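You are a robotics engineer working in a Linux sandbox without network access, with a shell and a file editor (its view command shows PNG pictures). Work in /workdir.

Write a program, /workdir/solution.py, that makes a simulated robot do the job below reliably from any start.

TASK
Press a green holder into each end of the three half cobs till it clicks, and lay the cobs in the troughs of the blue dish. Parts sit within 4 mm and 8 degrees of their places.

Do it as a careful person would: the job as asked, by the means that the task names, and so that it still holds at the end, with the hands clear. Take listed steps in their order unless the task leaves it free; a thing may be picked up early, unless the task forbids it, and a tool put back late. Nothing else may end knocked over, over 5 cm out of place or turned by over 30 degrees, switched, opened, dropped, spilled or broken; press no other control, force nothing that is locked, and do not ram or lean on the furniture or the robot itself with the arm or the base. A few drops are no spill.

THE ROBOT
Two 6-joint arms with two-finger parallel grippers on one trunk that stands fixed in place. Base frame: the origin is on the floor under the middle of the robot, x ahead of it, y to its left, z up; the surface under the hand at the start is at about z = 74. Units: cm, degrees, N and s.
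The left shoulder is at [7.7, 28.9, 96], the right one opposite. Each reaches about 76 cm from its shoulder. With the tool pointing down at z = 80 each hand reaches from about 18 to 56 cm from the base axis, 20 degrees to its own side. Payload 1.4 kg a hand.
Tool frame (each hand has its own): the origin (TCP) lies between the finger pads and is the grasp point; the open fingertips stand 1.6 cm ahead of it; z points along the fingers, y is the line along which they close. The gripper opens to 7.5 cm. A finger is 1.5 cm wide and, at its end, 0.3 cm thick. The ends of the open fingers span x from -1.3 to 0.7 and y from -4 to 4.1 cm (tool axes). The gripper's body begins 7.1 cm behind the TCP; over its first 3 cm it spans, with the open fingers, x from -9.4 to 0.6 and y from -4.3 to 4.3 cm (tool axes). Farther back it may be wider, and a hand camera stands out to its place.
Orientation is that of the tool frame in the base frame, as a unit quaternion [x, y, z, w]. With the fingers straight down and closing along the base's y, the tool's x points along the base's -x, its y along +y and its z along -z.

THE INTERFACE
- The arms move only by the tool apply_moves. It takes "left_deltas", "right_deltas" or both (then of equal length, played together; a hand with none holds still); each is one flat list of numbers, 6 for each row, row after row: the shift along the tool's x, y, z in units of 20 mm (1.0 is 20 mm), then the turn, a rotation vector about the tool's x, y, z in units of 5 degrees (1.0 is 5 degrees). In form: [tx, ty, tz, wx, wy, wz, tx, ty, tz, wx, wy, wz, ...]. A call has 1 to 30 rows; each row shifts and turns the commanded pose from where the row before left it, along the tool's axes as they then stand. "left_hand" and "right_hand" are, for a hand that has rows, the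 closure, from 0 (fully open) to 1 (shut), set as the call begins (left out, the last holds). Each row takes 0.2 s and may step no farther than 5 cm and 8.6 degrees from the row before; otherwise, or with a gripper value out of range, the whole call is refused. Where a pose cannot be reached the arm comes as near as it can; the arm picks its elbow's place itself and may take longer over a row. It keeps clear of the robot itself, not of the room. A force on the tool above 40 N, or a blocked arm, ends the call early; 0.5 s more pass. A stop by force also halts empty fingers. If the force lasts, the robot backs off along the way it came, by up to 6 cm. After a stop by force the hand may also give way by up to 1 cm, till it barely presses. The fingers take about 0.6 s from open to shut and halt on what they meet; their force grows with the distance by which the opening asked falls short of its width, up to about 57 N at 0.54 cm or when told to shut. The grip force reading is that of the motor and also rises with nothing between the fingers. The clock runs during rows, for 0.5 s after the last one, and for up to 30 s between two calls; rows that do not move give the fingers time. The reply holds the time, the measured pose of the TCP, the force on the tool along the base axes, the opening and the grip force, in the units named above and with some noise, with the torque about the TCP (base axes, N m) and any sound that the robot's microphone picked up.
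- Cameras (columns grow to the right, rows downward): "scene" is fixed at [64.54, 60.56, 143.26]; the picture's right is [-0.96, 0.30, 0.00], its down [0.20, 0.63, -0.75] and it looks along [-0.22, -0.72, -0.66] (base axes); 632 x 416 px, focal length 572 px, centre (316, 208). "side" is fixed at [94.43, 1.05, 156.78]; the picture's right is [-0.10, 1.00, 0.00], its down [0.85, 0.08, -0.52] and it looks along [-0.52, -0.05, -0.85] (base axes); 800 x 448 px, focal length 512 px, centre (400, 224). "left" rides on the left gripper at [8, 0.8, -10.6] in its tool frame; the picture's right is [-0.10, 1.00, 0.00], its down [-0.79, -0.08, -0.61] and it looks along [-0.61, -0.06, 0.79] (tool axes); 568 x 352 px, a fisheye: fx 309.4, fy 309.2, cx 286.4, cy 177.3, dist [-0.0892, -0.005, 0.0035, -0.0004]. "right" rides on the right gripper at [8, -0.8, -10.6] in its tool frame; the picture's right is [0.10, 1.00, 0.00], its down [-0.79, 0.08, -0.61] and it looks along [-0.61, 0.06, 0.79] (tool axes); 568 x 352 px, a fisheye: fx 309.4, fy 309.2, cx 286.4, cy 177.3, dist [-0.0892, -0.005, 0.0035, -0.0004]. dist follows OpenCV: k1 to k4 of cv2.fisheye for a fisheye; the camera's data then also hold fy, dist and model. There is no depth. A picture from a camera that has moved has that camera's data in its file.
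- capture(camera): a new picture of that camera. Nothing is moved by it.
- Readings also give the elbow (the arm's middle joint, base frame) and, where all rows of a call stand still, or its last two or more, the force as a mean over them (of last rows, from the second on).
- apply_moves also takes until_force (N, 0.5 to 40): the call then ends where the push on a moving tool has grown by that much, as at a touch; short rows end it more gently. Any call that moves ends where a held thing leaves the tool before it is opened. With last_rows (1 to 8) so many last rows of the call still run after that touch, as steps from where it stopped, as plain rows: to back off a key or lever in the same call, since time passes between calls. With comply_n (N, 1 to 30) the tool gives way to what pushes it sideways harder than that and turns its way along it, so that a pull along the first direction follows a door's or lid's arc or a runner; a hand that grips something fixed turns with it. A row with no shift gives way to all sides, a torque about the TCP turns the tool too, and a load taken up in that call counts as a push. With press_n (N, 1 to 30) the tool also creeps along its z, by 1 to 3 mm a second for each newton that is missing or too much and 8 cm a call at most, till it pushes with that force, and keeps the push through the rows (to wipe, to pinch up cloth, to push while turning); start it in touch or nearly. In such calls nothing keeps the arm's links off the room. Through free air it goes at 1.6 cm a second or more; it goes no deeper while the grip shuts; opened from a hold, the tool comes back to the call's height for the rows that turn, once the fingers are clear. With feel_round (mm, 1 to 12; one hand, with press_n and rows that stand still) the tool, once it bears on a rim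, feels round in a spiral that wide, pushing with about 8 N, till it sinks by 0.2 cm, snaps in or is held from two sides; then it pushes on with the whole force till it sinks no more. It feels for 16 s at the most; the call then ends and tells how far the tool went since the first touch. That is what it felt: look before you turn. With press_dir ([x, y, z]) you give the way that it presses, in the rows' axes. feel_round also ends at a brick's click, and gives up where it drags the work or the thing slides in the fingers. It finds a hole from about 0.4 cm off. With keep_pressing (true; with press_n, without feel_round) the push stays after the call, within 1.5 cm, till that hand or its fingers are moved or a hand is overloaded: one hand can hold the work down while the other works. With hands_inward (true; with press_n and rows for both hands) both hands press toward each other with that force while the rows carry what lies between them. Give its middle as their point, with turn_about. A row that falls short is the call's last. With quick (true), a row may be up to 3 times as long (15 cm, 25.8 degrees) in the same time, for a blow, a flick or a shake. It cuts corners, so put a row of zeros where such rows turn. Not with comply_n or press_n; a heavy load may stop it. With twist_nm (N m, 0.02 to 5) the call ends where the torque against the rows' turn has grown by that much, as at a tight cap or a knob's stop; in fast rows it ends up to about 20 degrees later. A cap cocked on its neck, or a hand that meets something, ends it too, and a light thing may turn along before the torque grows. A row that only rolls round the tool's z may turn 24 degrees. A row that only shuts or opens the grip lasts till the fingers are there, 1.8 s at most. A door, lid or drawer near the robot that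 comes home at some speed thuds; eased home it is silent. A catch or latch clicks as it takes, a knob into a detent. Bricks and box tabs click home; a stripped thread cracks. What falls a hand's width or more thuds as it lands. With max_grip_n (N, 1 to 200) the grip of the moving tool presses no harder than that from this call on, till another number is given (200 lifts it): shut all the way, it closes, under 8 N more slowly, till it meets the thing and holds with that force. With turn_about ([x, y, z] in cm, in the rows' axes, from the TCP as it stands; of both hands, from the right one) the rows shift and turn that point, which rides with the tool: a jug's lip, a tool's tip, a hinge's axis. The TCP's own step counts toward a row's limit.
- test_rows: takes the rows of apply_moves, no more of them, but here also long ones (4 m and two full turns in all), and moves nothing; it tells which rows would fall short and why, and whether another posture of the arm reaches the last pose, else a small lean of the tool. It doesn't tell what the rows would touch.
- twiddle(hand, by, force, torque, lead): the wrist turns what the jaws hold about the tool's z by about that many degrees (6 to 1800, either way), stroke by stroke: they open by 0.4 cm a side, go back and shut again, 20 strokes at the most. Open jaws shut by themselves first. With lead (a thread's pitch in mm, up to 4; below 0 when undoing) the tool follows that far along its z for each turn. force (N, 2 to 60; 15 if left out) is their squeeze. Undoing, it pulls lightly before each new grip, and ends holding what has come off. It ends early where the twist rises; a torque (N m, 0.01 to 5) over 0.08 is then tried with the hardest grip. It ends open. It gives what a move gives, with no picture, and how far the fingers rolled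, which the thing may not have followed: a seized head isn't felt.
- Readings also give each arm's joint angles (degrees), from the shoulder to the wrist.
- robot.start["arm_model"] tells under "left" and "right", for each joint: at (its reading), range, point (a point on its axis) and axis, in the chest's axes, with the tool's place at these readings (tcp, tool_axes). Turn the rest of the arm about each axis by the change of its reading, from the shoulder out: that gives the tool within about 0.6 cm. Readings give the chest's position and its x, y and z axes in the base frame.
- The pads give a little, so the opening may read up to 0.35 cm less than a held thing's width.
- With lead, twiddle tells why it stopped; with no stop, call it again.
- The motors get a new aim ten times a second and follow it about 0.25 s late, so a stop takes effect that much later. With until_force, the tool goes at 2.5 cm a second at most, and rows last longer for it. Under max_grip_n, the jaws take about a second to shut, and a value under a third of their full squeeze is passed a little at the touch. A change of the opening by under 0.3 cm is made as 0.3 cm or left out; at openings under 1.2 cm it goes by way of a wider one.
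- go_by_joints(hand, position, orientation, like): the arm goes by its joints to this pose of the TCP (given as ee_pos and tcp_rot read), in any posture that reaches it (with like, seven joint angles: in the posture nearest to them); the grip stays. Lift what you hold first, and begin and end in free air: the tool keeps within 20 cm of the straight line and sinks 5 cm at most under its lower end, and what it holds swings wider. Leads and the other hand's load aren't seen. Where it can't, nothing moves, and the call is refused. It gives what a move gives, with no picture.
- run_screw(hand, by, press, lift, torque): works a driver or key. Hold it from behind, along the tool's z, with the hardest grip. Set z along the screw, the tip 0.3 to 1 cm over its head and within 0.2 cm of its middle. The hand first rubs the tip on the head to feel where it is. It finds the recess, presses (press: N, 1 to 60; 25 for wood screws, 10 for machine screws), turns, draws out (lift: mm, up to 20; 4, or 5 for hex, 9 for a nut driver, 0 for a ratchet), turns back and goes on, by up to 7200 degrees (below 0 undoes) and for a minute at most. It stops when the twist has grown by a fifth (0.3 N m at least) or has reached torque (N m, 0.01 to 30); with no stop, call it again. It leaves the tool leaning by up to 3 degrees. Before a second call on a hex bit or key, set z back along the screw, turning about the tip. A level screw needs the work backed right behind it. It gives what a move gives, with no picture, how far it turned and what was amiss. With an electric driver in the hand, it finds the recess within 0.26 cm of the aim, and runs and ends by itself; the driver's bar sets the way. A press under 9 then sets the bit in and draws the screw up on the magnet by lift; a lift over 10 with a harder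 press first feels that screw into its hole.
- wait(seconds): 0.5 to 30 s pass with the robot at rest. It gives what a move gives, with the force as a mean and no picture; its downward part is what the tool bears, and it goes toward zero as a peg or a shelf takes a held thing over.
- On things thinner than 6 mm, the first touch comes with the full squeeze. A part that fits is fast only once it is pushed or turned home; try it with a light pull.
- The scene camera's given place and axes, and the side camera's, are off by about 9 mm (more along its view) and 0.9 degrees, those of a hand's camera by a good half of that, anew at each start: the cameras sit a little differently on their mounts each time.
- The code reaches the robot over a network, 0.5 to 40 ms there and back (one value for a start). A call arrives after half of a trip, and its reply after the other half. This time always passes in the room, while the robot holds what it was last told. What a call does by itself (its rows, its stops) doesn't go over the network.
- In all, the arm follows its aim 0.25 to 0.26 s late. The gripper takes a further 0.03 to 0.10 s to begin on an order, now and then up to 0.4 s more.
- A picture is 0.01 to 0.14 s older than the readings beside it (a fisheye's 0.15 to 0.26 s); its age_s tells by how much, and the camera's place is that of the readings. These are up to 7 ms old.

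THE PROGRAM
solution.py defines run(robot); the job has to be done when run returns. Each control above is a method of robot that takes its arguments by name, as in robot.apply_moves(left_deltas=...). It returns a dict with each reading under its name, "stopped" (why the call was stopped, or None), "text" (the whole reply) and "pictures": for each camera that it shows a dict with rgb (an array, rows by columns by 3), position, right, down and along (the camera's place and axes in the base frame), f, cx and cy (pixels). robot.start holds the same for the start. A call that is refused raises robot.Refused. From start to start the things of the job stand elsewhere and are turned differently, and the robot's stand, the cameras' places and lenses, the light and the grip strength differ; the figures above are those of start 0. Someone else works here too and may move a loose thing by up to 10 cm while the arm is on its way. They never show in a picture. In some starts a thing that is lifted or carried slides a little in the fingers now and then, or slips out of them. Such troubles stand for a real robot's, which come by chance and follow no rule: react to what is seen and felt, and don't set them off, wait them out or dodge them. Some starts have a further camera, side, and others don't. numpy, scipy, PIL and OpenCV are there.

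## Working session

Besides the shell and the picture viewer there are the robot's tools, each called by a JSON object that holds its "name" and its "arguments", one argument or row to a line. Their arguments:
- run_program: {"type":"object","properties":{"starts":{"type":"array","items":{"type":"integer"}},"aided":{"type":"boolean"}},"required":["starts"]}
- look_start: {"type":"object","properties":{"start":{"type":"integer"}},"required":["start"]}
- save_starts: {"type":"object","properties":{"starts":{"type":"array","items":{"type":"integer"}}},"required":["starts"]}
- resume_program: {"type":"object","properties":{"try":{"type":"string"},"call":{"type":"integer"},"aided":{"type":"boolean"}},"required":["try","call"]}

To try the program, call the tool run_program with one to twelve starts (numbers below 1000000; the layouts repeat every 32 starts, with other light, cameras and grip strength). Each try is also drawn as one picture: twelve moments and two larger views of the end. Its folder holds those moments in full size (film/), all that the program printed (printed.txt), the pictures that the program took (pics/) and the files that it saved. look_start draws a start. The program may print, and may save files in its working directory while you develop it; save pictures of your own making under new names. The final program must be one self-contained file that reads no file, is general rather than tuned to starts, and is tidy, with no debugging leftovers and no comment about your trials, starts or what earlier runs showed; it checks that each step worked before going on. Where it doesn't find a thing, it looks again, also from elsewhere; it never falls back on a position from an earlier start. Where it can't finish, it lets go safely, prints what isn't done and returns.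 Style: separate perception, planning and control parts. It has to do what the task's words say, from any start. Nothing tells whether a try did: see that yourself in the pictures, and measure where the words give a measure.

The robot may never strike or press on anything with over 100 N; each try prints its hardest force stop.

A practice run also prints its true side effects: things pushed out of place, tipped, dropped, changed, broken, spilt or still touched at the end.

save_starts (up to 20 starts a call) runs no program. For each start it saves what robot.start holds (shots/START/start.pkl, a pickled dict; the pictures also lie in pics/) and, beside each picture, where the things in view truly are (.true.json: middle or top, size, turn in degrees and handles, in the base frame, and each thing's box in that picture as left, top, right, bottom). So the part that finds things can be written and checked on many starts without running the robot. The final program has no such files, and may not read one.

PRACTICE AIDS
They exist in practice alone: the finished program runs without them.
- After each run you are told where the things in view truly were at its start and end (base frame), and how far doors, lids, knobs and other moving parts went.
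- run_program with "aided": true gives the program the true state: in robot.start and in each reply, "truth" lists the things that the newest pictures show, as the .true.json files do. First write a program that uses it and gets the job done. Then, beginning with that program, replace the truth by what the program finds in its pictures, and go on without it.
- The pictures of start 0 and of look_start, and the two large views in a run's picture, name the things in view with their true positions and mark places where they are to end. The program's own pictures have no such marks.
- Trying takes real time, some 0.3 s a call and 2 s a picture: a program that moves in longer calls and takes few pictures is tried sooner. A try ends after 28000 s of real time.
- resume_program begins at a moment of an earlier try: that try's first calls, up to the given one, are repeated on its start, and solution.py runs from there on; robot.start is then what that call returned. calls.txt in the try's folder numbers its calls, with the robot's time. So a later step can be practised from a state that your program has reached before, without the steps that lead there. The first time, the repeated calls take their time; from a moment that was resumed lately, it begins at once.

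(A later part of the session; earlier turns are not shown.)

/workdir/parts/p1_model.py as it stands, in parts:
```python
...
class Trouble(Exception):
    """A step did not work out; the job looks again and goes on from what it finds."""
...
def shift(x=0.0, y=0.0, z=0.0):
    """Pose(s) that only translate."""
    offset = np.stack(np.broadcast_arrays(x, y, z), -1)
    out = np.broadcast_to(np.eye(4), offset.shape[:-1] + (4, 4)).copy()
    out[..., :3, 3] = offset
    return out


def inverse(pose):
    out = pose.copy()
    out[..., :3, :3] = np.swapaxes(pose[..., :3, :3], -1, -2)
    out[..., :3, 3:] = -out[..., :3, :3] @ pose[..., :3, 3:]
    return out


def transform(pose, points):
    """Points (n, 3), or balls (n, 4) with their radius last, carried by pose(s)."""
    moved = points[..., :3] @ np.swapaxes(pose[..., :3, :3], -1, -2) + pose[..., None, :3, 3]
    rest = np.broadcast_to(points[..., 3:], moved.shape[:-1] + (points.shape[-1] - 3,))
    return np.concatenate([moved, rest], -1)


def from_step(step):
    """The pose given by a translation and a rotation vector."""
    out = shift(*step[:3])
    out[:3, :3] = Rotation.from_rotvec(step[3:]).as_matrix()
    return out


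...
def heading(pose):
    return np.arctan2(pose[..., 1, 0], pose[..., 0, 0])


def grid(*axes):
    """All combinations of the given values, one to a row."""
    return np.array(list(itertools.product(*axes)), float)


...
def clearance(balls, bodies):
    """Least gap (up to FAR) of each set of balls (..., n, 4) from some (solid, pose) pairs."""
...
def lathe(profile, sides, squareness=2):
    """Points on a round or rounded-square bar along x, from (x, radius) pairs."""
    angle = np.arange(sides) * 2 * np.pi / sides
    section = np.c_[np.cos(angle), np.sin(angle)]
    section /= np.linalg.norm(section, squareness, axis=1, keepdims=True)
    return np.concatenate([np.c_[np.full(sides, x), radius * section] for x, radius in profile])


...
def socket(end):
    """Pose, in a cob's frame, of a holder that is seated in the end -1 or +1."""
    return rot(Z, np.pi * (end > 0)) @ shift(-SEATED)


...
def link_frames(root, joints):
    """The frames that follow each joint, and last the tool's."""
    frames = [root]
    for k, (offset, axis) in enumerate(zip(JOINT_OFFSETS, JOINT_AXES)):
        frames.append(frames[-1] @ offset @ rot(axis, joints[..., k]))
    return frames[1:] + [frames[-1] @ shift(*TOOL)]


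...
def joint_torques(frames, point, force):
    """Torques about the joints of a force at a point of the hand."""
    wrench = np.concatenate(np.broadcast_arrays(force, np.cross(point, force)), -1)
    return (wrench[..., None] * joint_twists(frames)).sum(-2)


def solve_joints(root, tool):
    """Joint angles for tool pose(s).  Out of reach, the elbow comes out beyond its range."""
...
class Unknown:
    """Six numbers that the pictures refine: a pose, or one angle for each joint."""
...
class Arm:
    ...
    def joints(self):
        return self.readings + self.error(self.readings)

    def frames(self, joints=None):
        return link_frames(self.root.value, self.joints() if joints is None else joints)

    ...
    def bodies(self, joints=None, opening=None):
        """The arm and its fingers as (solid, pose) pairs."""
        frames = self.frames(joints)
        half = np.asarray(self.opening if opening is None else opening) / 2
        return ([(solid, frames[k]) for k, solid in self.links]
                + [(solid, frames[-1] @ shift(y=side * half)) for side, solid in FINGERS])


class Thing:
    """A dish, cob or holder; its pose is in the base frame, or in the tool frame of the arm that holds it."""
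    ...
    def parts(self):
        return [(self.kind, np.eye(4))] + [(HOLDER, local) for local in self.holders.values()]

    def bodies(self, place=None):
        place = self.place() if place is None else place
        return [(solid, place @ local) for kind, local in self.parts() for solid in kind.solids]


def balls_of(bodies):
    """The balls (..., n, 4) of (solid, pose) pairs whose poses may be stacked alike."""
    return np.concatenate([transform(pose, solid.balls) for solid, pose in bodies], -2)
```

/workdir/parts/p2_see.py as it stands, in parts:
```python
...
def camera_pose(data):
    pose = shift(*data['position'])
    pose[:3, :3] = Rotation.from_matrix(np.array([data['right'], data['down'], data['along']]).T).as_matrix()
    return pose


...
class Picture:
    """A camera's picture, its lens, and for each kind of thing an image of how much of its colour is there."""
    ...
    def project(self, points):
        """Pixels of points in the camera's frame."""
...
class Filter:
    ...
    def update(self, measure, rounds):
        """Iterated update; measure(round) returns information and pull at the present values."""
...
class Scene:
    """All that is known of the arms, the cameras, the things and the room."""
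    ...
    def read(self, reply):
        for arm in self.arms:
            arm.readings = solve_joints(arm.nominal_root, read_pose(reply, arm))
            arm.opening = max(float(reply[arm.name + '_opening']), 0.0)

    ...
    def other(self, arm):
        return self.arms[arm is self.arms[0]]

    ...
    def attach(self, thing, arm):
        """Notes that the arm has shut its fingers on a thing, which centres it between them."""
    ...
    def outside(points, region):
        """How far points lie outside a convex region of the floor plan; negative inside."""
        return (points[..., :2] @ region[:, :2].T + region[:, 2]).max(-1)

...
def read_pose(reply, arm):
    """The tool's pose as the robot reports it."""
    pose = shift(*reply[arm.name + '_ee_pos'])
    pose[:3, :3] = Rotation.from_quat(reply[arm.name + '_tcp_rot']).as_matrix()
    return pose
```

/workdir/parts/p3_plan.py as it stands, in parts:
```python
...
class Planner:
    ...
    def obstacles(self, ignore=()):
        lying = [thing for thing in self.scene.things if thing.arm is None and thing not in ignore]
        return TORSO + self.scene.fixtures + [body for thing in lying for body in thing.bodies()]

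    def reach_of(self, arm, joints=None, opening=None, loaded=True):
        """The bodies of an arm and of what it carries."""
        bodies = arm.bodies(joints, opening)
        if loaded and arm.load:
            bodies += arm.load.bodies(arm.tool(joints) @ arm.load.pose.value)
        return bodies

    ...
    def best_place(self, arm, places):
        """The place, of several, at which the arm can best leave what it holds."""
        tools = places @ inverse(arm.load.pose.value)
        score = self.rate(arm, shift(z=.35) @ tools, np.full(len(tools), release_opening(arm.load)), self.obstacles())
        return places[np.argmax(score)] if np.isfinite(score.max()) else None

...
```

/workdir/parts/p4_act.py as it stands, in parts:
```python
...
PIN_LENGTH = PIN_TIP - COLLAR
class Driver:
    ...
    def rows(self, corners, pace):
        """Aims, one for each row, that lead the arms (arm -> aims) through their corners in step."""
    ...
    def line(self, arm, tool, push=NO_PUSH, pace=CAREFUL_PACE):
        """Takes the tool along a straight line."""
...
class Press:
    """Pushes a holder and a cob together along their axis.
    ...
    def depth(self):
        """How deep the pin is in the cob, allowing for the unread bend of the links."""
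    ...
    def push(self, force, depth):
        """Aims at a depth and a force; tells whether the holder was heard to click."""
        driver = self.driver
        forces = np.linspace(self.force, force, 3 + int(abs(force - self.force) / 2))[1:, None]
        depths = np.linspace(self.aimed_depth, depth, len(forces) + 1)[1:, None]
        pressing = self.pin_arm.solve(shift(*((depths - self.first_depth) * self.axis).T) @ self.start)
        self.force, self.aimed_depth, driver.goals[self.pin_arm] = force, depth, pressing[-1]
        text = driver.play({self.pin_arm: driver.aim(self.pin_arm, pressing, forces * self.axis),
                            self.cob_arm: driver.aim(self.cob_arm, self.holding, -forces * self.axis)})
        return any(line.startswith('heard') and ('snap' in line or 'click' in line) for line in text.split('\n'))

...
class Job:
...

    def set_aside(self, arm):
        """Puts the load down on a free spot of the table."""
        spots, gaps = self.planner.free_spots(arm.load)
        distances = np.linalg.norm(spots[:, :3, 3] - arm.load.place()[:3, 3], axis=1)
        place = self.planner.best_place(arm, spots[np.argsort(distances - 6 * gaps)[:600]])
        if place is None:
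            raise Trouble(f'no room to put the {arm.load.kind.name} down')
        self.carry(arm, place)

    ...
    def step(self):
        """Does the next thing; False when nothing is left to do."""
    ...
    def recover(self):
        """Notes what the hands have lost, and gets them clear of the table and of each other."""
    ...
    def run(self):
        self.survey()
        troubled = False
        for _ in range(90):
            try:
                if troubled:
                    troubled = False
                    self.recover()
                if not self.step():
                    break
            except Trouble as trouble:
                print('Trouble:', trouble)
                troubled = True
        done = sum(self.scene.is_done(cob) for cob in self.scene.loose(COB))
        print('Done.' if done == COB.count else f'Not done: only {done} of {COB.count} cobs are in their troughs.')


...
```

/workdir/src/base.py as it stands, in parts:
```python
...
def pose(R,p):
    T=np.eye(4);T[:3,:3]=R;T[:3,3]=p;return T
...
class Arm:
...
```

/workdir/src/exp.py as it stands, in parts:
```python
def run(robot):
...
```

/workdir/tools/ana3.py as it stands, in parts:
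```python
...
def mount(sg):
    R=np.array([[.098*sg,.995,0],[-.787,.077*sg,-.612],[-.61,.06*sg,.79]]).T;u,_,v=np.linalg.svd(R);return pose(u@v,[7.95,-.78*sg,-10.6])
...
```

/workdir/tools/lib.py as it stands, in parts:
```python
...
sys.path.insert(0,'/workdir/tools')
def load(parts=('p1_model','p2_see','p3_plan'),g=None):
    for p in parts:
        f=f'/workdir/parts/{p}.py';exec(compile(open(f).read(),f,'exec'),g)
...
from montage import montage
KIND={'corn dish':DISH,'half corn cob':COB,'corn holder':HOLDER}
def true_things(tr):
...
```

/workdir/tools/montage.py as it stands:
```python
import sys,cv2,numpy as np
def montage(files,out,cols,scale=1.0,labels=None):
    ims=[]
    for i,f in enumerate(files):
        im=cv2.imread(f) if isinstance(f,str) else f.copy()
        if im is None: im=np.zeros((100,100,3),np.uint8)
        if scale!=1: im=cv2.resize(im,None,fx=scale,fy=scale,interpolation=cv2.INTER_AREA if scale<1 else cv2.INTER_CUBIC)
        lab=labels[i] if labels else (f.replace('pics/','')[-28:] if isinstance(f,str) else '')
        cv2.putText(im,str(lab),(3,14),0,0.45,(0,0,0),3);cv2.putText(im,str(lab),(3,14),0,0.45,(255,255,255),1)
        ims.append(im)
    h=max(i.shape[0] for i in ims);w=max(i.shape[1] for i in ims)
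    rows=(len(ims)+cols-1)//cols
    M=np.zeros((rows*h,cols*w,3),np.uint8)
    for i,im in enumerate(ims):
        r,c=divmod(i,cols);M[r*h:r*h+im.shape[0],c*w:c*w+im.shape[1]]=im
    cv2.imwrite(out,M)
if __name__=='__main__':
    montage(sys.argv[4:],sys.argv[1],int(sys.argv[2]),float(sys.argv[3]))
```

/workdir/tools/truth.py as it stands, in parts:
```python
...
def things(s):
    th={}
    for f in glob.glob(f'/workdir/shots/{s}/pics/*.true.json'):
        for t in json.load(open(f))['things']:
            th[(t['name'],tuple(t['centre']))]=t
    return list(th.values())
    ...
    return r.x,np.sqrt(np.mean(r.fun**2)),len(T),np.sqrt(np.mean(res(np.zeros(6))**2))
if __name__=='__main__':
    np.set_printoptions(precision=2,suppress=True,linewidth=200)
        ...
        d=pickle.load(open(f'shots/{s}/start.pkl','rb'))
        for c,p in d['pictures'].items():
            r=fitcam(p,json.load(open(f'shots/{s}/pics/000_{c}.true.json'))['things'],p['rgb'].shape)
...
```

```bash
cd /workdir && cat > tools/mock.py <<'E'
"""Rough stand-in for the simulator: finds coding errors and planning dead ends."""
import os
os.environ['OMP_NUM_THREADS']=os.environ['OPENBLAS_NUM_THREADS']='1'
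from lib import *
load(('p4_act',),globals());import lib;[globals().pop(k,0) for k in()]
load(('p1_model','p2_see','p3_plan','p4_act'),globals());cv2.setNumThreads(1)
from truth import things as truth_things
KIND={'corn dish':DISH,'half corn cob':COB,'corn holder':HOLDER}
class Refused(Exception): pass
def dense(P,n=4):
    h=ConvexHull(P+np.random.default_rng(0).normal(size=P.shape)*1e-6);e={tuple(sorted((s[i],s[(i+1)%3]))) for s in h.simplices for i in range(3)};e=np.array([x for x in e if np.linalg.norm(P[x[0]]-P[x[1]])>3] or [(0,0)])
    return np.r_[P,np.concatenate([P[e[:,0]]*t+P[e[:,1]]*(1-t) for t in np.arange(1,n)/n])]
DENSE={k:dense(k.outline) for k in(DISH,COB,HOLDER)};SPH=FACES[:26]
class Mock:
    Refused=Refused
    def __init__(s,n,trouble=0):
        r=s.r=np.random.default_rng(n);s.trouble=trouble;st=pickle.load(open(f'/workdir/shots/{n%32}/start.pkl','rb'));tr=truth_things(n%32);s.st=st;s.arms={};s.aim={};s.fr={};s.mount={};s.cam={}
        for name,side in(('left',1),('right',-1)):
            U=lambda v:Unknown(v,0)
            a=s.arms[name]=Arm(name,U(shift(6,30*side,96)@from_step(r.normal(size=6)*ROOT_SPREAD*.6)),U(r.normal(size=6)*ZERO_SPREAD*.8),U(np.zeros(6)))
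            a.readings=s.aim[name]=solve_joints(a.nominal_root,read_pose(st,a));s.fr[name]=np.zeros(6);a.bend=np.zeros(6)
            s.mount[name]=inverse(read_pose(st,a))@camera_pose(st['pictures'][name]);s.cam[name]=s.mount[name]@from_step(r.normal(size=6)*MOUNT_SPREAD*.7)
        for c in st['pictures']:
            if c not in s.cam: s.cam[c]=camera_pose(st['pictures'][c])@from_step(r.normal(size=6)*STAND_SPREAD*.7)
        s.things=[]
        for t in tr:
            if t['name'] in KIND:
                k=KIND[t['name']];T=shift(*t['centre'][:2],TABLE+k.half_size[2])@rot(Z,(t['yaw']+180*(k is HOLDER))*DEG);s.things.append(Thing(k,Unknown(T@shift(-1.1) if k is HOLDER else T,0)))
        assert len(s.things)==10,len(s.things)
        s.dish=[t for t in s.things if t.kind is DISH][0];D=s.dish.place()[:2,3]
        L=[t for t in tr if t['name']=='leaflet' and np.linalg.norm(t['centre'][:2]-D)<35]
        s.leaf=shift(*L[0]['centre'][:2],74)@rot(Z,L[0]['yaw']*DEG)@shift(y=-9.65) if L else shift(z=-1.05)@s.dish.place()@shift(y=13.5)
        s.leaf=s.leaf@rot(X,-30*DEG);s.ink=np.c_[r.uniform(-19,19,150),np.zeros(150),r.uniform(2,28,150)]
        s.calls=s.pics=s.t=0;s.gap={};s.snap=r.uniform(12,24);s.depth=0;s.notes=[];s.start=s.reply();s.start['pictures']={c:s.render(c) for c in st['pictures']}
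    def tool(s,a): return a.tool(a.joints()-a.bend)
    def place(s,t): return t.pose.value if t.arm is None else s.tool(t.arm)@t.pose.value
    def reply(s,text='',stopped=None):
        d=dict(stopped=stopped,text=text,time=s.t)
        for n,a in s.arms.items():
            T=link_frames(a.nominal_root,a.readings)[-1];d[n+'_ee_pos']=T[:3,3];d[n+'_tcp_rot']=Rotation.from_matrix(T[:3,:3]).as_quat();d[n+'_opening']=a.opening
        return d
    def render(s,c):
        data=dict(s.st['pictures'][c]);h,w=data['rgb'].shape[:2];data['rgb']=np.full((8,8,3),100);p=Picture(c,data)
        if c in s.arms:
            a=s.arms[c];p.pose=s.tool(a)@s.cam[c];N=link_frames(a.nominal_root,a.readings)[-1]@s.mount[c]
            data.update(position=N[:3,3],right=N[:3,0],down=N[:3,1],along=N[:3,2])
        else: p.pose=s.cam[c]
        im=np.full((h*2,w*2,3),(170,165,160),np.uint8);items=[(300,transform(s.leaf,x+grid((-1,1),[0],(-.6,.6))),(60,60,60)) for x in s.ink]
        for t in s.things:
            for k,l in t.parts():
                T=s.place(t)@l;d=np.linalg.norm(T[:3,3]-p.pose[:3,3])
                items.append((250 if k is DISH else d,transform(T,DENSE[k]),{DISH:(40,70,130),COB:(200,160,40),HOLDER:(25,90,35)}[k]))
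                if k is HOLDER and not l[:3,3].any(): items.append((np.linalg.norm(T[:3,:3]@[3,0,0]+T[:3,3]-p.pose[:3,3])+.1,transform(T,lathe([(1.75,.12),(4,.12)],6)),(90,90,90)))
        for n,a in s.arms.items():
            B=a.bodies(a.joints()-a.bend)
            if n==c:
                for sd in(-1,1): items.append((12,transform(s.tool(a)@shift(y=sd*a.opening/2)@np.diag([1.,sd,1,1]),FINGERTIP.outline),(20,20,20)))
            else:
                for so,T in B:
                    b=transform(T,so.balls);items.append((np.linalg.norm(b[:,:3].mean(0)-p.pose[:3,3]),(b[:,None,:3]+SPH*b[:,None,3:]*.9).reshape(-1,3),(20,20,20)))
        for _,P,col in sorted(items,key=lambda x:-x[0]):
            q=transform(inverse(p.pose),P);q=q[q[:,2]>.3*np.linalg.norm(q,axis=1)]
            if len(q)>2: cv2.fillConvexPoly(im,cv2.convexHull((((p.project(q)+.5)*2-.5)*8).clip(-1e5,1e5).round().astype(np.int32)),col,8,3)
        data['rgb']=np.clip(cv2.GaussianBlur(cv2.resize(im,(w,h),interpolation=cv2.INTER_AREA),None,.6)+s.r.normal(size=(h,w,3))*2,0,255).astype(np.uint8);return data
    def capture(s,camera): s.pics+=1;d=s.reply();d['pictures']={camera:s.render(camera)};return d
    def pose_arm(s,a,F=np.zeros(3)):
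        q=s.aim[a.name]-s.fr[a.name]
        for _ in range(6):
            fr=a.frames(q+a.zero.value);pt=(fr[-1]@(a.load.pose.value if a.load else shift(*TIP)))[:3,3]
            g=joint_torques(fr,pt,F+UP*(a.load.kind.weight if a.load else 0))/STIFFNESS;q=s.aim[a.name]-s.fr[a.name]-g
        a.readings=q;a.bend=FLEX_SHARE*joint_torques(fr,pt,F)/STIFFNESS;return abs(g).max()
    def pin(s,C,H):
        R=[inverse(s.place(C.load)@socket(e))@s.place(H.load)@shift(PIN_TIP) for e in(-1,1)];k=int(np.argmin([np.linalg.norm(r[:3,3]-[COLLAR,0,0]) for r in R]))
        return 2*k-1,R[k][0,3]-COLLAR,np.hypot(*R[k][1:3,3]),np.degrees(np.arccos(min(R[k][0,0],1)))
    def physics(s):
        out='';A=list(s.arms.values());K={a.load.kind:a for a in A if a.load};s.force=0
        if len(K)==2 and (s.depth>0 or getattr(s,'near',False)):
            C,H=K[COB],K[HOLDER];e,d,lat,ang=s.pin(C,H);ax=(s.place(C.load)@socket(e))[:3,0]
            if s.depth<=0: s.hit=lat<.3 and ang<10;s.entry=(lat,ang)
            lo,hi=0,60
            for _ in range(12):
                F=(lo+hi)/2;lag=max(s.pose_arm(C,-F*ax),s.pose_arm(H,F*ax));d=s.pin(C,H)[1]
                lim=min(.6+1.6*F/s.snap,2.25) if s.hit else 0
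                if d>max(lim,2.25 if s.depth>9 else 0): lo=F
                else: hi=F
            s.force=F
            if s.hit and d>2.19 and s.depth<9: out='heard: snap\n';s.depth=10;s.end=e;s.notes.append('snap%.2f/%.0f'%s.entry)
            elif s.depth<9: s.depth=max(d,0)
            if lag>.5: s.notes.append('BLOCKED')
        else:
            for a in A: s.pose_arm(a)
        if len(K)==2: e,d,lat,ang=s.pin(K[COB],K[HOLDER]);s.near=-1<d<3 and lat<2
        for a in A:
            if a.opening<.1 and not a.load:
                for t in s.things:
                    if t.kind is HOLDER and t.arm is None:
                        tip=lambda:(s.tool(a)@shift(*TIP))[:3,3];l=inverse(t.place())@np.r_[tip(),1]
                        if getattr(a,'drags',None) is t or (abs(l[0])<2 and abs(l[1])<1 and l[2]<1):
                            for F in np.arange(0,10,.1):
                                s.pose_arm(a,-F*UP)
                                if tip()[2]>TABLE+1.9: break
                            if F>1 and getattr(a,'drags',None) is t: t.pose.value=shift(*(tip()-a.was)[:2])@t.pose.value
                            a.drags=t if F>1 else None;a.was=tip()
        return out
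    def drop(s,a):
        t=a.load;T=s.place(t);a.load=t.arm=None
        if s.depth>9 and t.kind is HOLDER:
            c=[b.load for b in s.arms.values() if b.load][0];c.holders[s.end]=socket(s.end)@rot(X,np.pi/2);s.things.remove(t)
        else:
            l=inverse(s.dish.place())@T;t.pose.value=shift(*T[:2,3],TABLE+t.kind.half_size[2])@rot(Z,heading(T))
            if abs(l[0,3])<7 and abs(l[1,3])<11 and t.kind is COB: t.pose.value=s.dish.place()@shift(l[0,3])@min(TROUGHS,key=lambda u:abs(u[1,3]-l[1,3]))@rot(Z,np.pi*(l[0,0]<0))
            h=(T-t.pose.value)[2,3]
            if h>.6: s.notes.append('DROP%.1f'%h)
        s.depth=0;s.near=False
    def hand(s,a,c):
        w=7.5*(1-c)
        if a.load and w>2*a.load.kind.half_size[1]: s.drop(a)
        if not a.load and w<a.opening:
            for t in s.things:
                if t.kind is DISH or t.arm: continue
                L=inverse(s.tool(a))@t.place();l=inverse(L)@[0,0,1,1];r=t.kind.half_size[1]
                if abs(l[0])<t.kind.half_size[0]+.3 and abs(l[2])<r+.3 and abs(L[1,3])<a.opening/2-r+.3 and w<2*r:
                    s.notes.append('%s%s%.2f'%(a.name[0].upper(),t.kind.name[0],abs(L[1,3])));Scene.attach(type('F',(),dict(filter=type('G',(),dict(loosen=lambda *a:0))))(),t,a);a.opening=4.47 if t.kind is COB else 1.68
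        if not a.load: a.opening=w
    def watch(s):
        A=list(s.arms.values());B=[a.bodies(a.joints()-a.bend) for a in A]
        def note(k,v):
            if v<s.gap.get(k,(9,))[0]: s.gap[k]=(round(float(v),2),s.calls)
        note('arms',clearance(balls_of(B[0]),B[1]))
        for a,b in zip(A,B):
            bl=balls_of(b);note('table',(bl[:,2]-bl[:,3]).min()-TABLE);note('leaf',clearance(bl,[(box((-21,21),(0,9),(0,30)),s.leaf)]))
            if not getattr(a,'drags',None) and a.opening>.1: note('things',clearance(bl,[x for t in s.things if t.arm is None for x in t.bodies()]))
            if a.load: note('load',clearance(balls_of(a.load.bodies(s.place(a.load))),[x for t in s.things if t.arm is None and t.kind is not DISH for x in t.bodies()]))
    def apply_moves(s,**k):
        s.calls+=1;text='';rows={n:np.reshape(k[n+'_deltas'],(-1,6)) for n in s.arms if n+'_deltas' in k};N={len(r) for r in rows.values()};assert len(N)==1;N=N.pop();assert 1<=N<=30
        for n,r in rows.items():
            assert np.linalg.norm(r[:,:3],axis=1).max()<=2.5 and np.linalg.norm(r[:,3:],axis=1).max()<=1.72
            if n+'_hand' in k: assert 0<=k[n+'_hand']<=1;s.hand(s.arms[n],k[n+'_hand'])
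        for i in range(N):
            if not any(r[i].any() for r in rows.values()) and 0<i: s.t+=.2;continue
            for n,r in rows.items():
                a=s.arms[n];q=solve_joints(a.nominal_root,link_frames(a.nominal_root,s.aim[n])[-1]@from_step(r[i]*ROW_UNITS))
                if np.minimum(q-JOINT_LOW,JOINT_HIGH-q).min()<-2*DEG: s.notes.append('RANGE')
                lim=np.radians([.15,.2,.2,.3,.2,.3]);s.fr[n]=np.clip(s.fr[n]+q-s.aim[n],-lim,lim);s.aim[n]=q
            text+=s.physics();s.watch();s.t+=.2
            for a in s.arms.values():
                if a.load and s.trouble and not s.near and s.place(a.load)[2,3]>TABLE+5 and s.r.random()<.002:
                    s.drop(a);a.opening=0;s.physics()
                    for n in rows: s.aim[n]=s.arms[n].readings
                    return s.reply('','the held thing left the tool')
        s.t+=.5
        if s.trouble and N>10 and s.pics>18 and s.r.random()<.04:
            L=[t for t in s.things if t.arm is None and t.kind is not DISH and not t.holders]
            for _ in range(20 if L else 0):
                t=L[s.r.integers(len(L))];T=shift(*s.r.uniform(-7,7,2))@t.place()@rot(Z,s.r.normal()*.5);l=inverse(s.dish.place())@T
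                if clearance(balls_of(t.bodies(T)),[b for u in s.things if u is not t for b in u.bodies()])>.5 and abs(l[0,3])<26 and -22<l[1,3]<8: t.pose.value=T;s.notes.append('MOVED');break
        return s.reply(text)
    near=False
def trial(n,trouble=0,verbose=False):
    import traceback,io,contextlib
    m=Mock(n,trouble);t0=time.time();log=[];job=Job(m)
    for name in('take','press','lay','drag','set_aside','hunt','relay'):
        def wrap(f,name):
            def g(*a,**k):
                log.append(name[:2]);t=time.time()
                try: return f(*a,**k)
                finally:
                    if verbose: print(name,m.calls,m.pics,'%.1fs'%(time.time()-t),m.notes[-1:],flush=True)
            return g
        setattr(job,name,wrap(getattr(job,name),name))
    buf=io.StringIO()
    try:
        with contextlib.redirect_stdout(sys.stdout if verbose else buf): job.run()
    except Exception: traceback.print_exc()
    ok=[(len(t.holders),round(min(np.linalg.norm((t.place()-m.dish.place()@u)[:3,3]) for u in TROUGHS),2)) for t in m.things if t.kind is COB]
    good=all(a==2 and b<.4 for a,b in ok);T=[l.replace('Trouble: ','') for l in buf.getvalue().split('\n') if l and l!='Done.']
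    print(n,'OK' if good else 'FAIL %s'%ok,'calls',m.calls,'pics',m.pics,'t %.0f cpu %.0f'%(m.t,time.time()-t0),{k:log.count(k) for k in('re','dr','se','hu') if k in log},{k:v for k,v in m.gap.items() if v[0]<(.5 if k in('arms','leaf') else 0)},[x for x in m.notes if x.isupper() or x[0]=='D'][:6],{x:T.count(x) for x in T},flush=True)
    if verbose: print(m.notes,m.gap)
    return m,job
if __name__=='__main__':
    tr=int('-t' in sys.argv)
    for n in [int(a) for a in sys.argv[1:] if a.isdigit()]: trial(n,tr,'-v' in sys.argv)
E
cd tools && timeout 500 python3 mock.py 7 -v 2>&1 | tail -50
```

```text
Trouble: the holder did not click in
press 1642 277 4.3s ['Lh0.00']
Trouble: the holder did not click in
press 1669 281 4.0s ['Lh0.00']
Trouble: the holder did not click in
press 1693 285 4.0s ['Lh0.00']
Trouble: the holder did not click in
press 1719 289 4.0s ['Lh0.00']
Trouble: the holder did not click in
press 1745 293 4.2s ['Lh0.00']
Trouble: the holder did not click in
press 1771 297 4.4s ['Lh0.00']
Trouble: the holder did not click in
press 1796 301 4.2s ['Lh0.00']
Trouble: the holder did not click in
press 1822 305 4.2s ['Lh0.00']
Trouble: the holder did not click in
press 1846 309 4.1s ['Lh0.00']
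Trouble: the holder did not click in
press 1873 313 4.0s ['Lh0.00']
Trouble: the holder did not click in
press 1899 317 3.7s ['Lh0.00']
Trouble: the holder did not click in
press 1923 321 3.8s ['Lh0.00']
Trouble: the holder did not click in
press 1950 325 3.6s ['Lh0.00']
Trouble: the holder did not click in
press 1975 329 3.5s ['Lh0.00']
Trouble: the holder did not click in
press 2002 333 3.8s ['Lh0.00']
Trouble: the holder did not click in
press 2027 337 3.3s ['Lh0.00']
Trouble: the holder did not click in
press 2053 341 3.6s ['Lh0.00']
Trouble: the holder did not click in
press 2079 345 3.7s ['Lh0.00']
Trouble: the holder did not click in
press 2106 349 4.0s ['Lh0.00']
Trouble: the holder did not click in
press 2132 353 3.7s ['Lh0.00']
Trouble: the holder did not click in
press 2157 357 3.6s ['Lh0.00']
Trouble: the holder did not click in
press 2182 361 3.5s ['Lh0.00']
Trouble: the holder did not click in
press 2209 365 3.7s ['Lh0.00']
Trouble: the holder did not click in
Not done: only 1 of 3 cobs are in their troughs.
7 FAIL [(0, np.float64(23.59)), (2, np.float64(0.03)), (0, np.float64(14.55))] calls 2209 pics 365 t 4094 cpu 325 {'re': 1} {'arms': (-0.88, 1282), 'things': (-1.45, 832), 'table': (-6.23, 889), 'load': (-0.86, 699)} [] {}
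['Lc0.01', 'Rh0.01', 'snap0.16/2', 'Rh0.01', 'snap0.10/0', 'Lh0.00', 'Rc0.00', 'Lh0.00'] {'arms': (-0.88, 1282), 'leaf': (3.53, 1306), 'things': (-1.45, 832), 'table': (-6.23, 889), 'load': (-0.86, 699)}
```

```bash
cd /workdir/tools && cat > /tmp/b.py <<'E'
import sys;sys.path.insert(0,'/workdir/tools')
import mock;from mock import *
op=Press.push;N=[0]
def push(self,f,d):
    r=op(self,f,d);m=self.driver.robot;N[0]+=1
    if N[0]>24: print('F',f,'aim %.2f est %.2f'%(d,self.depth()),np.array(m.pin(m.arms[self.cob_arm.name],m.arms[self.pin_arm.name])),'%.1f'%m.force,m.snap,r,np.abs(self.driver.aims[self.pin_arm]-self.pin_arm.readings).max())
    if N[0]>48: sys.exit()
    return r
Press.push=push
trial(7,0,True)
E
timeout 300 python3 /tmp/b.py 2>&1 | tail -42
```

```text
take 24 18 0.4s ['Lc0.01']
take 30 20 0.5s ['Rh0.01']
press 55 24 3.8s ['Rh0.01']
Trouble: the holder did not click in
F 12.0 aim 1.64 est 1.70 [1.   1.71 0.33 1.53] 11.5 16.729323056699617 False 0.17698996012812596
F 14.0 aim 1.85 est 1.91 [1.   1.92 0.34 1.54] 13.6 16.729323056699617 False 0.20770306517798195
F 16.0 aim 2.06 est 17.00 [ -1.    -6.52   7.26 141.39] 0.0 16.729323056699617 False 0.005422312843308186
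F 18.0 aim 2.35 est 18.93 [ -1.    -8.25   8.75 136.23] 0.0 16.729323056699617 False 0.005416179421018352
F 20.0 aim 2.35 est 20.52 [ -1.    -9.58  10.28 131.01] 0.0 16.729323056699617 False 0.0054095036282337805
F 22.0 aim 2.35 est 22.01 [ -1.   -10.75  11.91 125.8 ] 0.0 16.729323056699617 False 0.005402611968872817
F 24.0 aim 2.35 est 23.38 [ -1.   -11.74  13.62 120.6 ] 0.0 16.729323056699617 False 0.005395491731836399
F 26.0 aim 2.35 est 24.62 [ -1.   -12.56  15.4  115.41] 0.0 16.729323056699617 False 0.005388130959765647
F 28.0 aim 2.35 est 25.73 [ -1.   -13.19  17.23 110.23] 0.0 16.729323056699617 False 0.005380518542009272
F 30.0 aim 2.35 est 26.68 [ -1.   -13.64  19.1  105.07] 0.0 16.729323056699617 False 0.0053850326746629484
F 0 aim 26.68 est 26.93 [ -1.   -15.86   0.06 179.04] 0.0 16.729323056699617 False 0.005466848339168218
F 0 aim -0.60 est -0.27 [ 1.   -0.31  0.36  1.51] 0.0 16.729323056699617 False 0.0050062153356185135
press 80 28 3.9s ['Rh0.01']
Trouble: the holder did not click in
F 0 aim 0.70 est 0.66 [1.   0.61 0.12 1.11] 0.0 16.729323056699617 False 0.005816621662088628
F 2 aim 0.76 est 0.73 [1.   0.75 0.24 1.3 ] 1.5 16.729323056699617 False 0.026748569115830734
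F 4 aim 0.83 est 0.87 [1.   0.92 0.33 1.1 ] 3.4 16.729323056699617 False 0.054646368804268236
F 6.0 aim 1.02 est 1.08 [1.   1.12 0.31 1.09] 5.4 16.729323056699617 False 0.08429890895277062
F 8.0 aim 1.23 est 1.28 [1.   1.32 0.26 1.13] 7.4 16.729323056699617 False 0.11439359372302044
F 10.0 aim 1.43 est 1.47 [1.   1.5  0.22 1.23] 9.4 16.729323056699617 False 0.14498528606334382
F 12.0 aim 1.62 est 1.67 [1.   1.7  0.16 1.22] 11.5 16.729323056699617 False 0.17493755905349256
F 14.0 aim 1.82 est 1.87 [1.   1.9  0.11 1.28] 13.5 16.729323056699617 False 0.20535117402606623
F 16.0 aim 2.02 est 17.80 [ -1.    -7.32   7.72 139.95] 0.0 16.729323056699617 False 0.005452585492991657
F 18.0 aim 2.35 est 19.86 [ -1.    -9.16   9.28 134.62] 0.0 16.729323056699617 False 0.005446520841281055
F 20.0 aim 2.35 est 21.55 [ -1.   -10.55  10.88 129.22] 0.0 16.729323056699617 False 0.005439942077922533
F 22.0 aim 2.35 est 23.13 [ -1.   -11.77  12.59 123.83] 0.0 16.729323056699617 False 0.005433133504043841
F 24.0 aim 2.35 est 24.57 [ -1.   -12.8   14.39 118.43] 0.0 16.729323056699617 False 0.005426081583958187
press 98 32 2.9s ['Rh0.01']
```

```bash
cd /workdir && python3 - <<'E'
p=open('tools/mock.py').read()
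p=p.replace("            lo,hi=0,60\n            for _ in range(12):","            lo,hi=max(0,getattr(s,'F',0)-5),getattr(s,'F',0)+5\n            for _ in range(10):").replace("            s.force=F\n","            s.force=s.F=F\n")
p=p.replace("if len(K)==2 and (s.depth>0 or getattr(s,'near',False)):","if len(K)==2 and (s.depth>0 or getattr(s,'near',False)):")
p=p.replace("e,d,lat,ang=s.pin(C,H);ax=","e,d,lat,ang=s.pin(C,H);ax=")
p=p.replace("            for a in A: s.pose_arm(a)\n","            s.F=0\n            for a in A: s.pose_arm(a)\n")
p=p.replace("round(min(np.linalg.norm((t.place()-m.dish.place()@u)[:3,3]) for u in TROUGHS),2)","round(float(min(np.linalg.norm((t.place()-m.dish.place()@u)[:3,3]) for u in TROUGHS)),2)")
open('tools/mock.py','w').write(p)
p=open('parts/p4_act.py').read()
p=p.replace('''        return any(line.startswith('heard')''','''        if self.force and self.depth() > PIN_LENGTH + 1:
            self.push(0, -.6)
            raise Trouble('the holder slid off the cob')
        return any(line.startswith('heard')''')
p=p.replace('''        troubled = False
        for _ in range(90):
            try:
                if troubled:
                    troubled = False
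                    self.recover()
                if not self.step():
                    break
            except Trouble as trouble:
                print('Trouble:', trouble)
                troubled = True
''','''        troubles = in_a_row = 0
        for _ in range(90):
            try:
                if in_a_row:
                    self.recover()
                if not self.step():
                    break
                in_a_row = 0
            except Trouble as trouble:
                print('Trouble:', trouble)
                troubles, in_a_row = troubles + 1, in_a_row + 1
                if troubles > 25 or in_a_row > 6:
                    break
''')
open('parts/p4_act.py','w').write(p)
E
cd tools; (timeout 560 python3 mock.py 7 0 1 2 3 > /tmp/m1.txt 2>&1 &  timeout 560 python3 mock.py 14 13 18 4 5 > /tmp/m2.txt 2>&1; wait); cat /tmp/m1.txt /tmp/m2.txt | cut -c1-420
```

```text
7 FAIL [(0, 23.59), (2, 0.07), (1, 14.8)] calls 123 pics 45 t 255 cpu 24 {'re': 1} {'things': (-0.48, 78)} [] {'no free way for the left arm': 7, 'Not done: only 1 of 3 cobs are in their troughs.': 1}
0 FAIL [(0, 20.54), (2, 0.32), (0, 20.35)] calls 129 pics 47 t 268 cpu 24 {'re': 12} {'things': (-0.5, 95)} [] {'no free way for the left arm': 7, 'Not done: only 1 of 3 cobs are in their troughs.': 1}
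1 FAIL [(0, 20.25), (0, 11.72), (0, 17.65)] calls 24 pics 18 t 68 cpu 10 {} {} [] {'no free way for the left arm': 7, 'Not done: only 0 of 3 cobs are in their troughs.': 1}
Traceback (most recent call last):
  File "/workdir/tools/mock.py", line 174, in trial
    with contextlib.redirect_stdout(sys.stdout if verbose else buf): job.run()
                                                                     ~~~~~~~^^
  File "/workdir/parts/p4_act.py", line 528, in run
    if not self.step():
           ~~~~~~~~~^^
  File "/workdir/parts/p4_act.py", line 493, in step
    self.go_on(cob_arms[0])
    ~~~~~~~~~~^^^^^^^^^^^^^
  File "/workdir/parts/p4_act.py", line 456, in go_on
    self.lay(cob_arm)
    ~~~~~~~~^^^^^^^^^
  File "/workdir/tools/mock.py", line 167, in g
    try: return f(*a,**k)
                ~^^^^^^^^
  File "/workdir/parts/p4_act.py", line 442, in lay
    place = choose()
  File "/workdir/parts/p4_act.py", line 440, in <lambda>
    choose = lambda: self.planner.best_place(arm, np.array([trough @ rot(Z, turn) for turn in (0, np.pi)
                     ~~~~~~~~~~~~~~~~~~~~~~~^^^^^^^^^^^^^^^^^^^^^^^^^^^^^^^^^^^^^^^^^^^^^^^^^^^^^^^^^^^^
  File "/workdir/parts/p3_plan.py", line 124, in best_place
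    tools = places @ inverse(arm.load.pose.value)
            ~~~~~~~^~~~~~~~~~~~~~~~~~~~~~~~~~~~~~
ValueError: matmul: Input operand 1 has a mismatch in its core dimension 0, with gufunc signature (n?,k),(k,m?)->(n?,m?) (size 4 is different from 0)
2 FAIL [(2, 5.05), (2, 0.2), (2, 0.34)] calls 375 pics 113 t 739 cpu 111 {'re': 42, 'dr': 8, 'hu': 1} {'arms': (-0.02, 170), 'things': (-0.46, 106), 'table': (-1.68, 269)} [] {'no free way for the left arm': 5, 'no free way to the cob': 1, 'a holder is not where it was': 5, 'a dish is not where it was': 1}
3 FAIL [(0, 25.69), (0, 13.72), (0, 21.08)] calls 27 pics 24 t 81 cpu 17 {'hu': 1} {} [] {'a cob is not where it was': 1, 'no free way for the left arm': 7, 'Not done: only 0 of 3 cobs are in their troughs.': 1}
14 FAIL [(2, 5.09), (2, 0.01), (2, 0.04)] calls 353 pics 187 t 684 cpu 90 {'re': 6, 'hu': 17} {'things': (-0.4, 193)} [] {'no free way for the left arm': 7, 'the holder did not click in': 1, 'a dish is not where it was': 18, 'Not done: only 2 of 3 cobs are in their troughs.': 1}
Traceback (most recent call last):
  File "/workdir/tools/mock.py", line 174, in trial
    with contextlib.redirect_stdout(sys.stdout if verbose else buf): job.run()
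                                                                     ~~~~~~~^^
  File "/workdir/parts/p4_act.py", line 522, in run
    self.survey()
    ~~~~~~~~~~~^^
  File "/workdir/parts/p4_act.py", line 255, in survey
    self.to_rest(arm)
    ~~~~~~~~~~~~^^^^^
  File "/workdir/parts/p4_act.py", line 234, in to_rest
    self.travel(arm, rest(arm))
    ~~~~~~~~~~~^^^^^^^^^^^^^^^^
  File "/workdir/parts/p4_act.py", line 199, in travel
    raise Trouble(f'no free way for the {arm.name} arm')
Trouble: no free way for the right arm
13 FAIL [(0, 21.25), (0, 12.82), (0, 16.82)] calls 18 pics 16 t 56 cpu 3 {} {} [] {}
Traceback (most recent call last):
  File "/workdir/tools/mock.py", line 174, in trial
    with contextlib.redirect_stdout(sys.stdout if verbose else buf): job.run()
                                                                     ~~~~~~~^^
  File "/workdir/parts/p4_act.py", line 522, in run
    self.survey()
    ~~~~~~~~~~~^^
  File "/workdir/parts/p4_act.py", line 255, in survey
    self.to_rest(arm)
    ~~~~~~~~~~~~^^^^^
  File "/workdir/parts/p4_act.py", line 234, in to_rest
    self.travel(arm, rest(arm))
    ~~~~~~~~~~~^^^^^^^^^^^^^^^^
  File "/workdir/parts/p4_act.py", line 199, in travel
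    raise Trouble(f'no free way for the {arm.name} arm')
Trouble: no free way for the right arm
18 FAIL [(0, 24.83), (0, 15.8), (0, 22.78)] calls 17 pics 16 t 52 cpu 3 {} {} [] {}
4 FAIL [(0, 20.49), (2, 0.04), (1, 12.27)] calls 132 pics 49 t 263 cpu 26 {'re': 2} {'things': (-0.52, 75)} [] {'no free way for the left arm': 7, 'Not done: only 1 of 3 cobs are in their troughs.': 1}
5 FAIL [(2, 0.01), (2, 0.47), (0, 23.78)] calls 176 pics 62 t 357 cpu 32 {'re': 4} {'things': (-0.73, 172)} [] {'Not done: only 1 of 3 cobs are in their troughs.': 1}
```

```bash
cd /workdir/tools && cat > /tmp/b.py <<'E'
import sys;sys.path.insert(0,'/workdir/tools')
import mock;from mock import *
orr=Planner.route;N=[0]
def route(self,arm,goal):
    r=orr(self,arm,goal)
    if r is None and N[0]<2:
        N[0]+=1;sc=self.scene
        for nm,q in(('start',arm.joints()),('goal',goal)):
            b=balls_of(self.reach_of(arm,q));h=b[:,2]-b[:,3]-TABLE
            print(arm.name,nm,q/DEG,arm.tool(q)[:3,3],'h %.1f beside %.1f room %.1f'%(h.min(),np.maximum(h-3,3.5-sc.outside(b,sc.patch)).min(),(-sc.outside(b,sc.fence)-b[:,3]).min()),'torso %.1f fix %.1f things %.1f other %.1f'%(clearance(b,TORSO),clearance(b,sc.fixtures),clearance(b,self.obstacles()[4+len(sc.fixtures):]),clearance(b,self.reach_of(sc.other(arm)))),arm.opening)
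    return r
Planner.route=route
for n in map(int,sys.argv[1:]):
    N[0]=0
    trial(n)
E
timeout 500 python3 /tmp/b.py 1 13 7 3 2>&1 | grep -v '^  \|^Trace' | cut -c1-300
```

```text
1 FAIL [(0, 20.25), (0, 11.72), (0, 17.65)] calls 24 pics 18 t 68 cpu 8 {} {} [] {'left start [ 4.88  8.27 87.9  75.01  0.09 -0.34] [ 35.7   32.6  100.77] h 25.1 beside 22.1 room 9.8 torso 4.0 fix 4.0 things 4.0 other 4.0 7.5': 2, 'left goal [-36.71  70.24  38.98  69.89  19.33 -91.81] [41.69 -9.12 8
mock.Trouble: no free way for the right arm
13 FAIL [(0, 21.25), (0, 12.82), (0, 16.82)] calls 18 pics 16 t 56 cpu 2 {} {} [] {'right start [ 59.69  35.89  78.22  31.89 -10.29  15.81] [28.88 17.44 90.69] h 14.0 beside 11.0 room 18.2 torso 3.9 fix 4.0 things 4.0 other 4.0 7.5': 2, 'right goal [-5.  8. 88. 76.  0.  0.] [ 35.96 -32.08 100.78] h 
7 FAIL [(0, 23.59), (2, 0.07), (1, 14.8)] calls 123 pics 45 t 255 cpu 20 {'re': 1} {'things': (-0.48, 78)} [] {'left start [-25.48  53.22  62.1   47.2   19.05 -47.88] [48.52 -0.14 85.07] h 8.9 beside 14.2 room 20.2 torso 3.1 fix 4.0 things 3.7 other 3.8 3.2000000000000006': 2, 'left goal [-52.37  67
3 FAIL [(0, 25.69), (0, 13.72), (0, 21.08)] calls 27 pics 24 t 81 cpu 14 {'hu': 1} {} [] {'a cob is not where it was': 1, 'left start [-7.32 54.25 44.66 70.03 -2.84 -0.17] [56.39 22.4  91.09] h 15.4 beside 12.4 room 10.7 torso 4.0 fix 4.0 things 4.0 other 4.0 7.5': 2, 'left goal [-54.85  61.47  59.7
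```

```bash
cd /workdir/tools && sed -i 's/,arm.opening)$/,arm.opening,file=sys.stderr)/' /tmp/b.py && timeout 500 python3 /tmp/b.py 1 13 7 3 2>&1 | grep '^left\|^right' | cut -c1-300
```

```text
left start [ 4.88  8.27 87.9  75.01  0.09 -0.34] [ 35.7   32.6  100.77] h 25.1 beside 22.1 room 9.8 torso 4.0 fix 4.0 things 4.0 other 4.0 7.5
left goal [-36.71  70.24  38.98  69.89  19.33 -91.81] [41.69 -9.12 80.83] h 5.3 beside 7.6 room 19.6 torso 2.4 fix 4.0 things 3.1 other -5.7 7.5
left start [ 4.88  8.27 87.9  75.01  0.09 -0.34] [ 35.7   32.6  100.77] h 25.1 beside 22.1 room 9.8 torso 4.0 fix 4.0 things 4.0 other 4.0 7.5
left goal [-36.71  70.24  38.98  69.89  19.33 -91.81] [41.69 -9.12 80.83] h 5.3 beside 7.6 room 19.6 torso 2.4 fix 4.0 things 3.1 other -5.7 7.5
right start [ 59.69  35.89  78.22  31.89 -10.29  15.81] [28.88 17.44 90.69] h 14.0 beside 11.0 room 18.2 torso 3.9 fix 4.0 things 4.0 other 4.0 7.5
right goal [-5.  8. 88. 76.  0.  0.] [ 35.96 -32.08 100.78] h 25.2 beside 22.2 room -3.5 torso 4.0 fix 4.0 things 4.0 other 4.0 7.5
right start [ 59.69  35.89  78.22  31.89 -10.29  15.81] [28.88 17.44 90.69] h 14.0 beside 11.0 room 18.2 torso 3.9 fix 4.0 things 4.0 other 4.0 7.5
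right goal [-5.  8. 88. 76.  0.  0.] [ 35.96 -32.08 100.78] h 25.2 beside 22.2 room -3.5 torso 4.0 fix 4.0 things 4.0 other 4.0 7.5
left start [-25.48  53.22  62.1   47.2   19.05 -47.88] [48.52 -0.14 85.07] h 8.9 beside 14.2 room 20.2 torso 3.1 fix 4.0 things 3.7 other 3.8 3.2000000000000006
left goal [-52.37  67.59  43.93  40.43  29.4   42.05] [ 37.44 -20.77  80.83] h 5.3 beside 5.1 room 17.5 torso 2.8 fix 4.0 things 3.5 other -4.6 3.2000000000000006
left start [-25.48  53.22  62.1   47.2   19.05 -47.88] [48.52 -0.14 85.07] h 8.9 beside 14.2 room 20.2 torso 3.1 fix 4.0 things 3.7 other 3.8 3.2000000000000006
left goal [-52.37  67.59  43.93  40.43  29.4   42.05] [ 37.44 -20.77  80.83] h 5.3 beside 5.1 room 17.5 torso 2.8 fix 4.0 things 3.5 other -4.6 3.2000000000000006
left start [-7.32 54.25 44.66 70.03 -2.84 -0.17] [56.39 22.4  91.09] h 15.4 beside 12.4 room 10.7 torso 4.0 fix 4.0 things 4.0 other 4.0 7.5
left goal [-54.85  61.47  59.74  33.28  18.71  28.21] [ 37.68 -20.34  80.88] h 5.3 beside 4.6 room 16.8 torso 4.0 fix 4.0 things 4.0 other -7.4 7.5
left start [-7.32 54.25 44.66 70.03 -2.84 -0.17] [56.39 22.4  91.09] h 15.4 beside 12.4 room 10.7 torso 4.0 fix 4.0 things 4.0 other 4.0 7.5
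left goal [-54.85  61.47  59.74  33.28  18.71  28.21] [ 37.68 -20.34  80.88] h 5.3 beside 4.6 room 16.8 torso 4.0 fix 4.0 things 4.0 other -7.4 7.5
```

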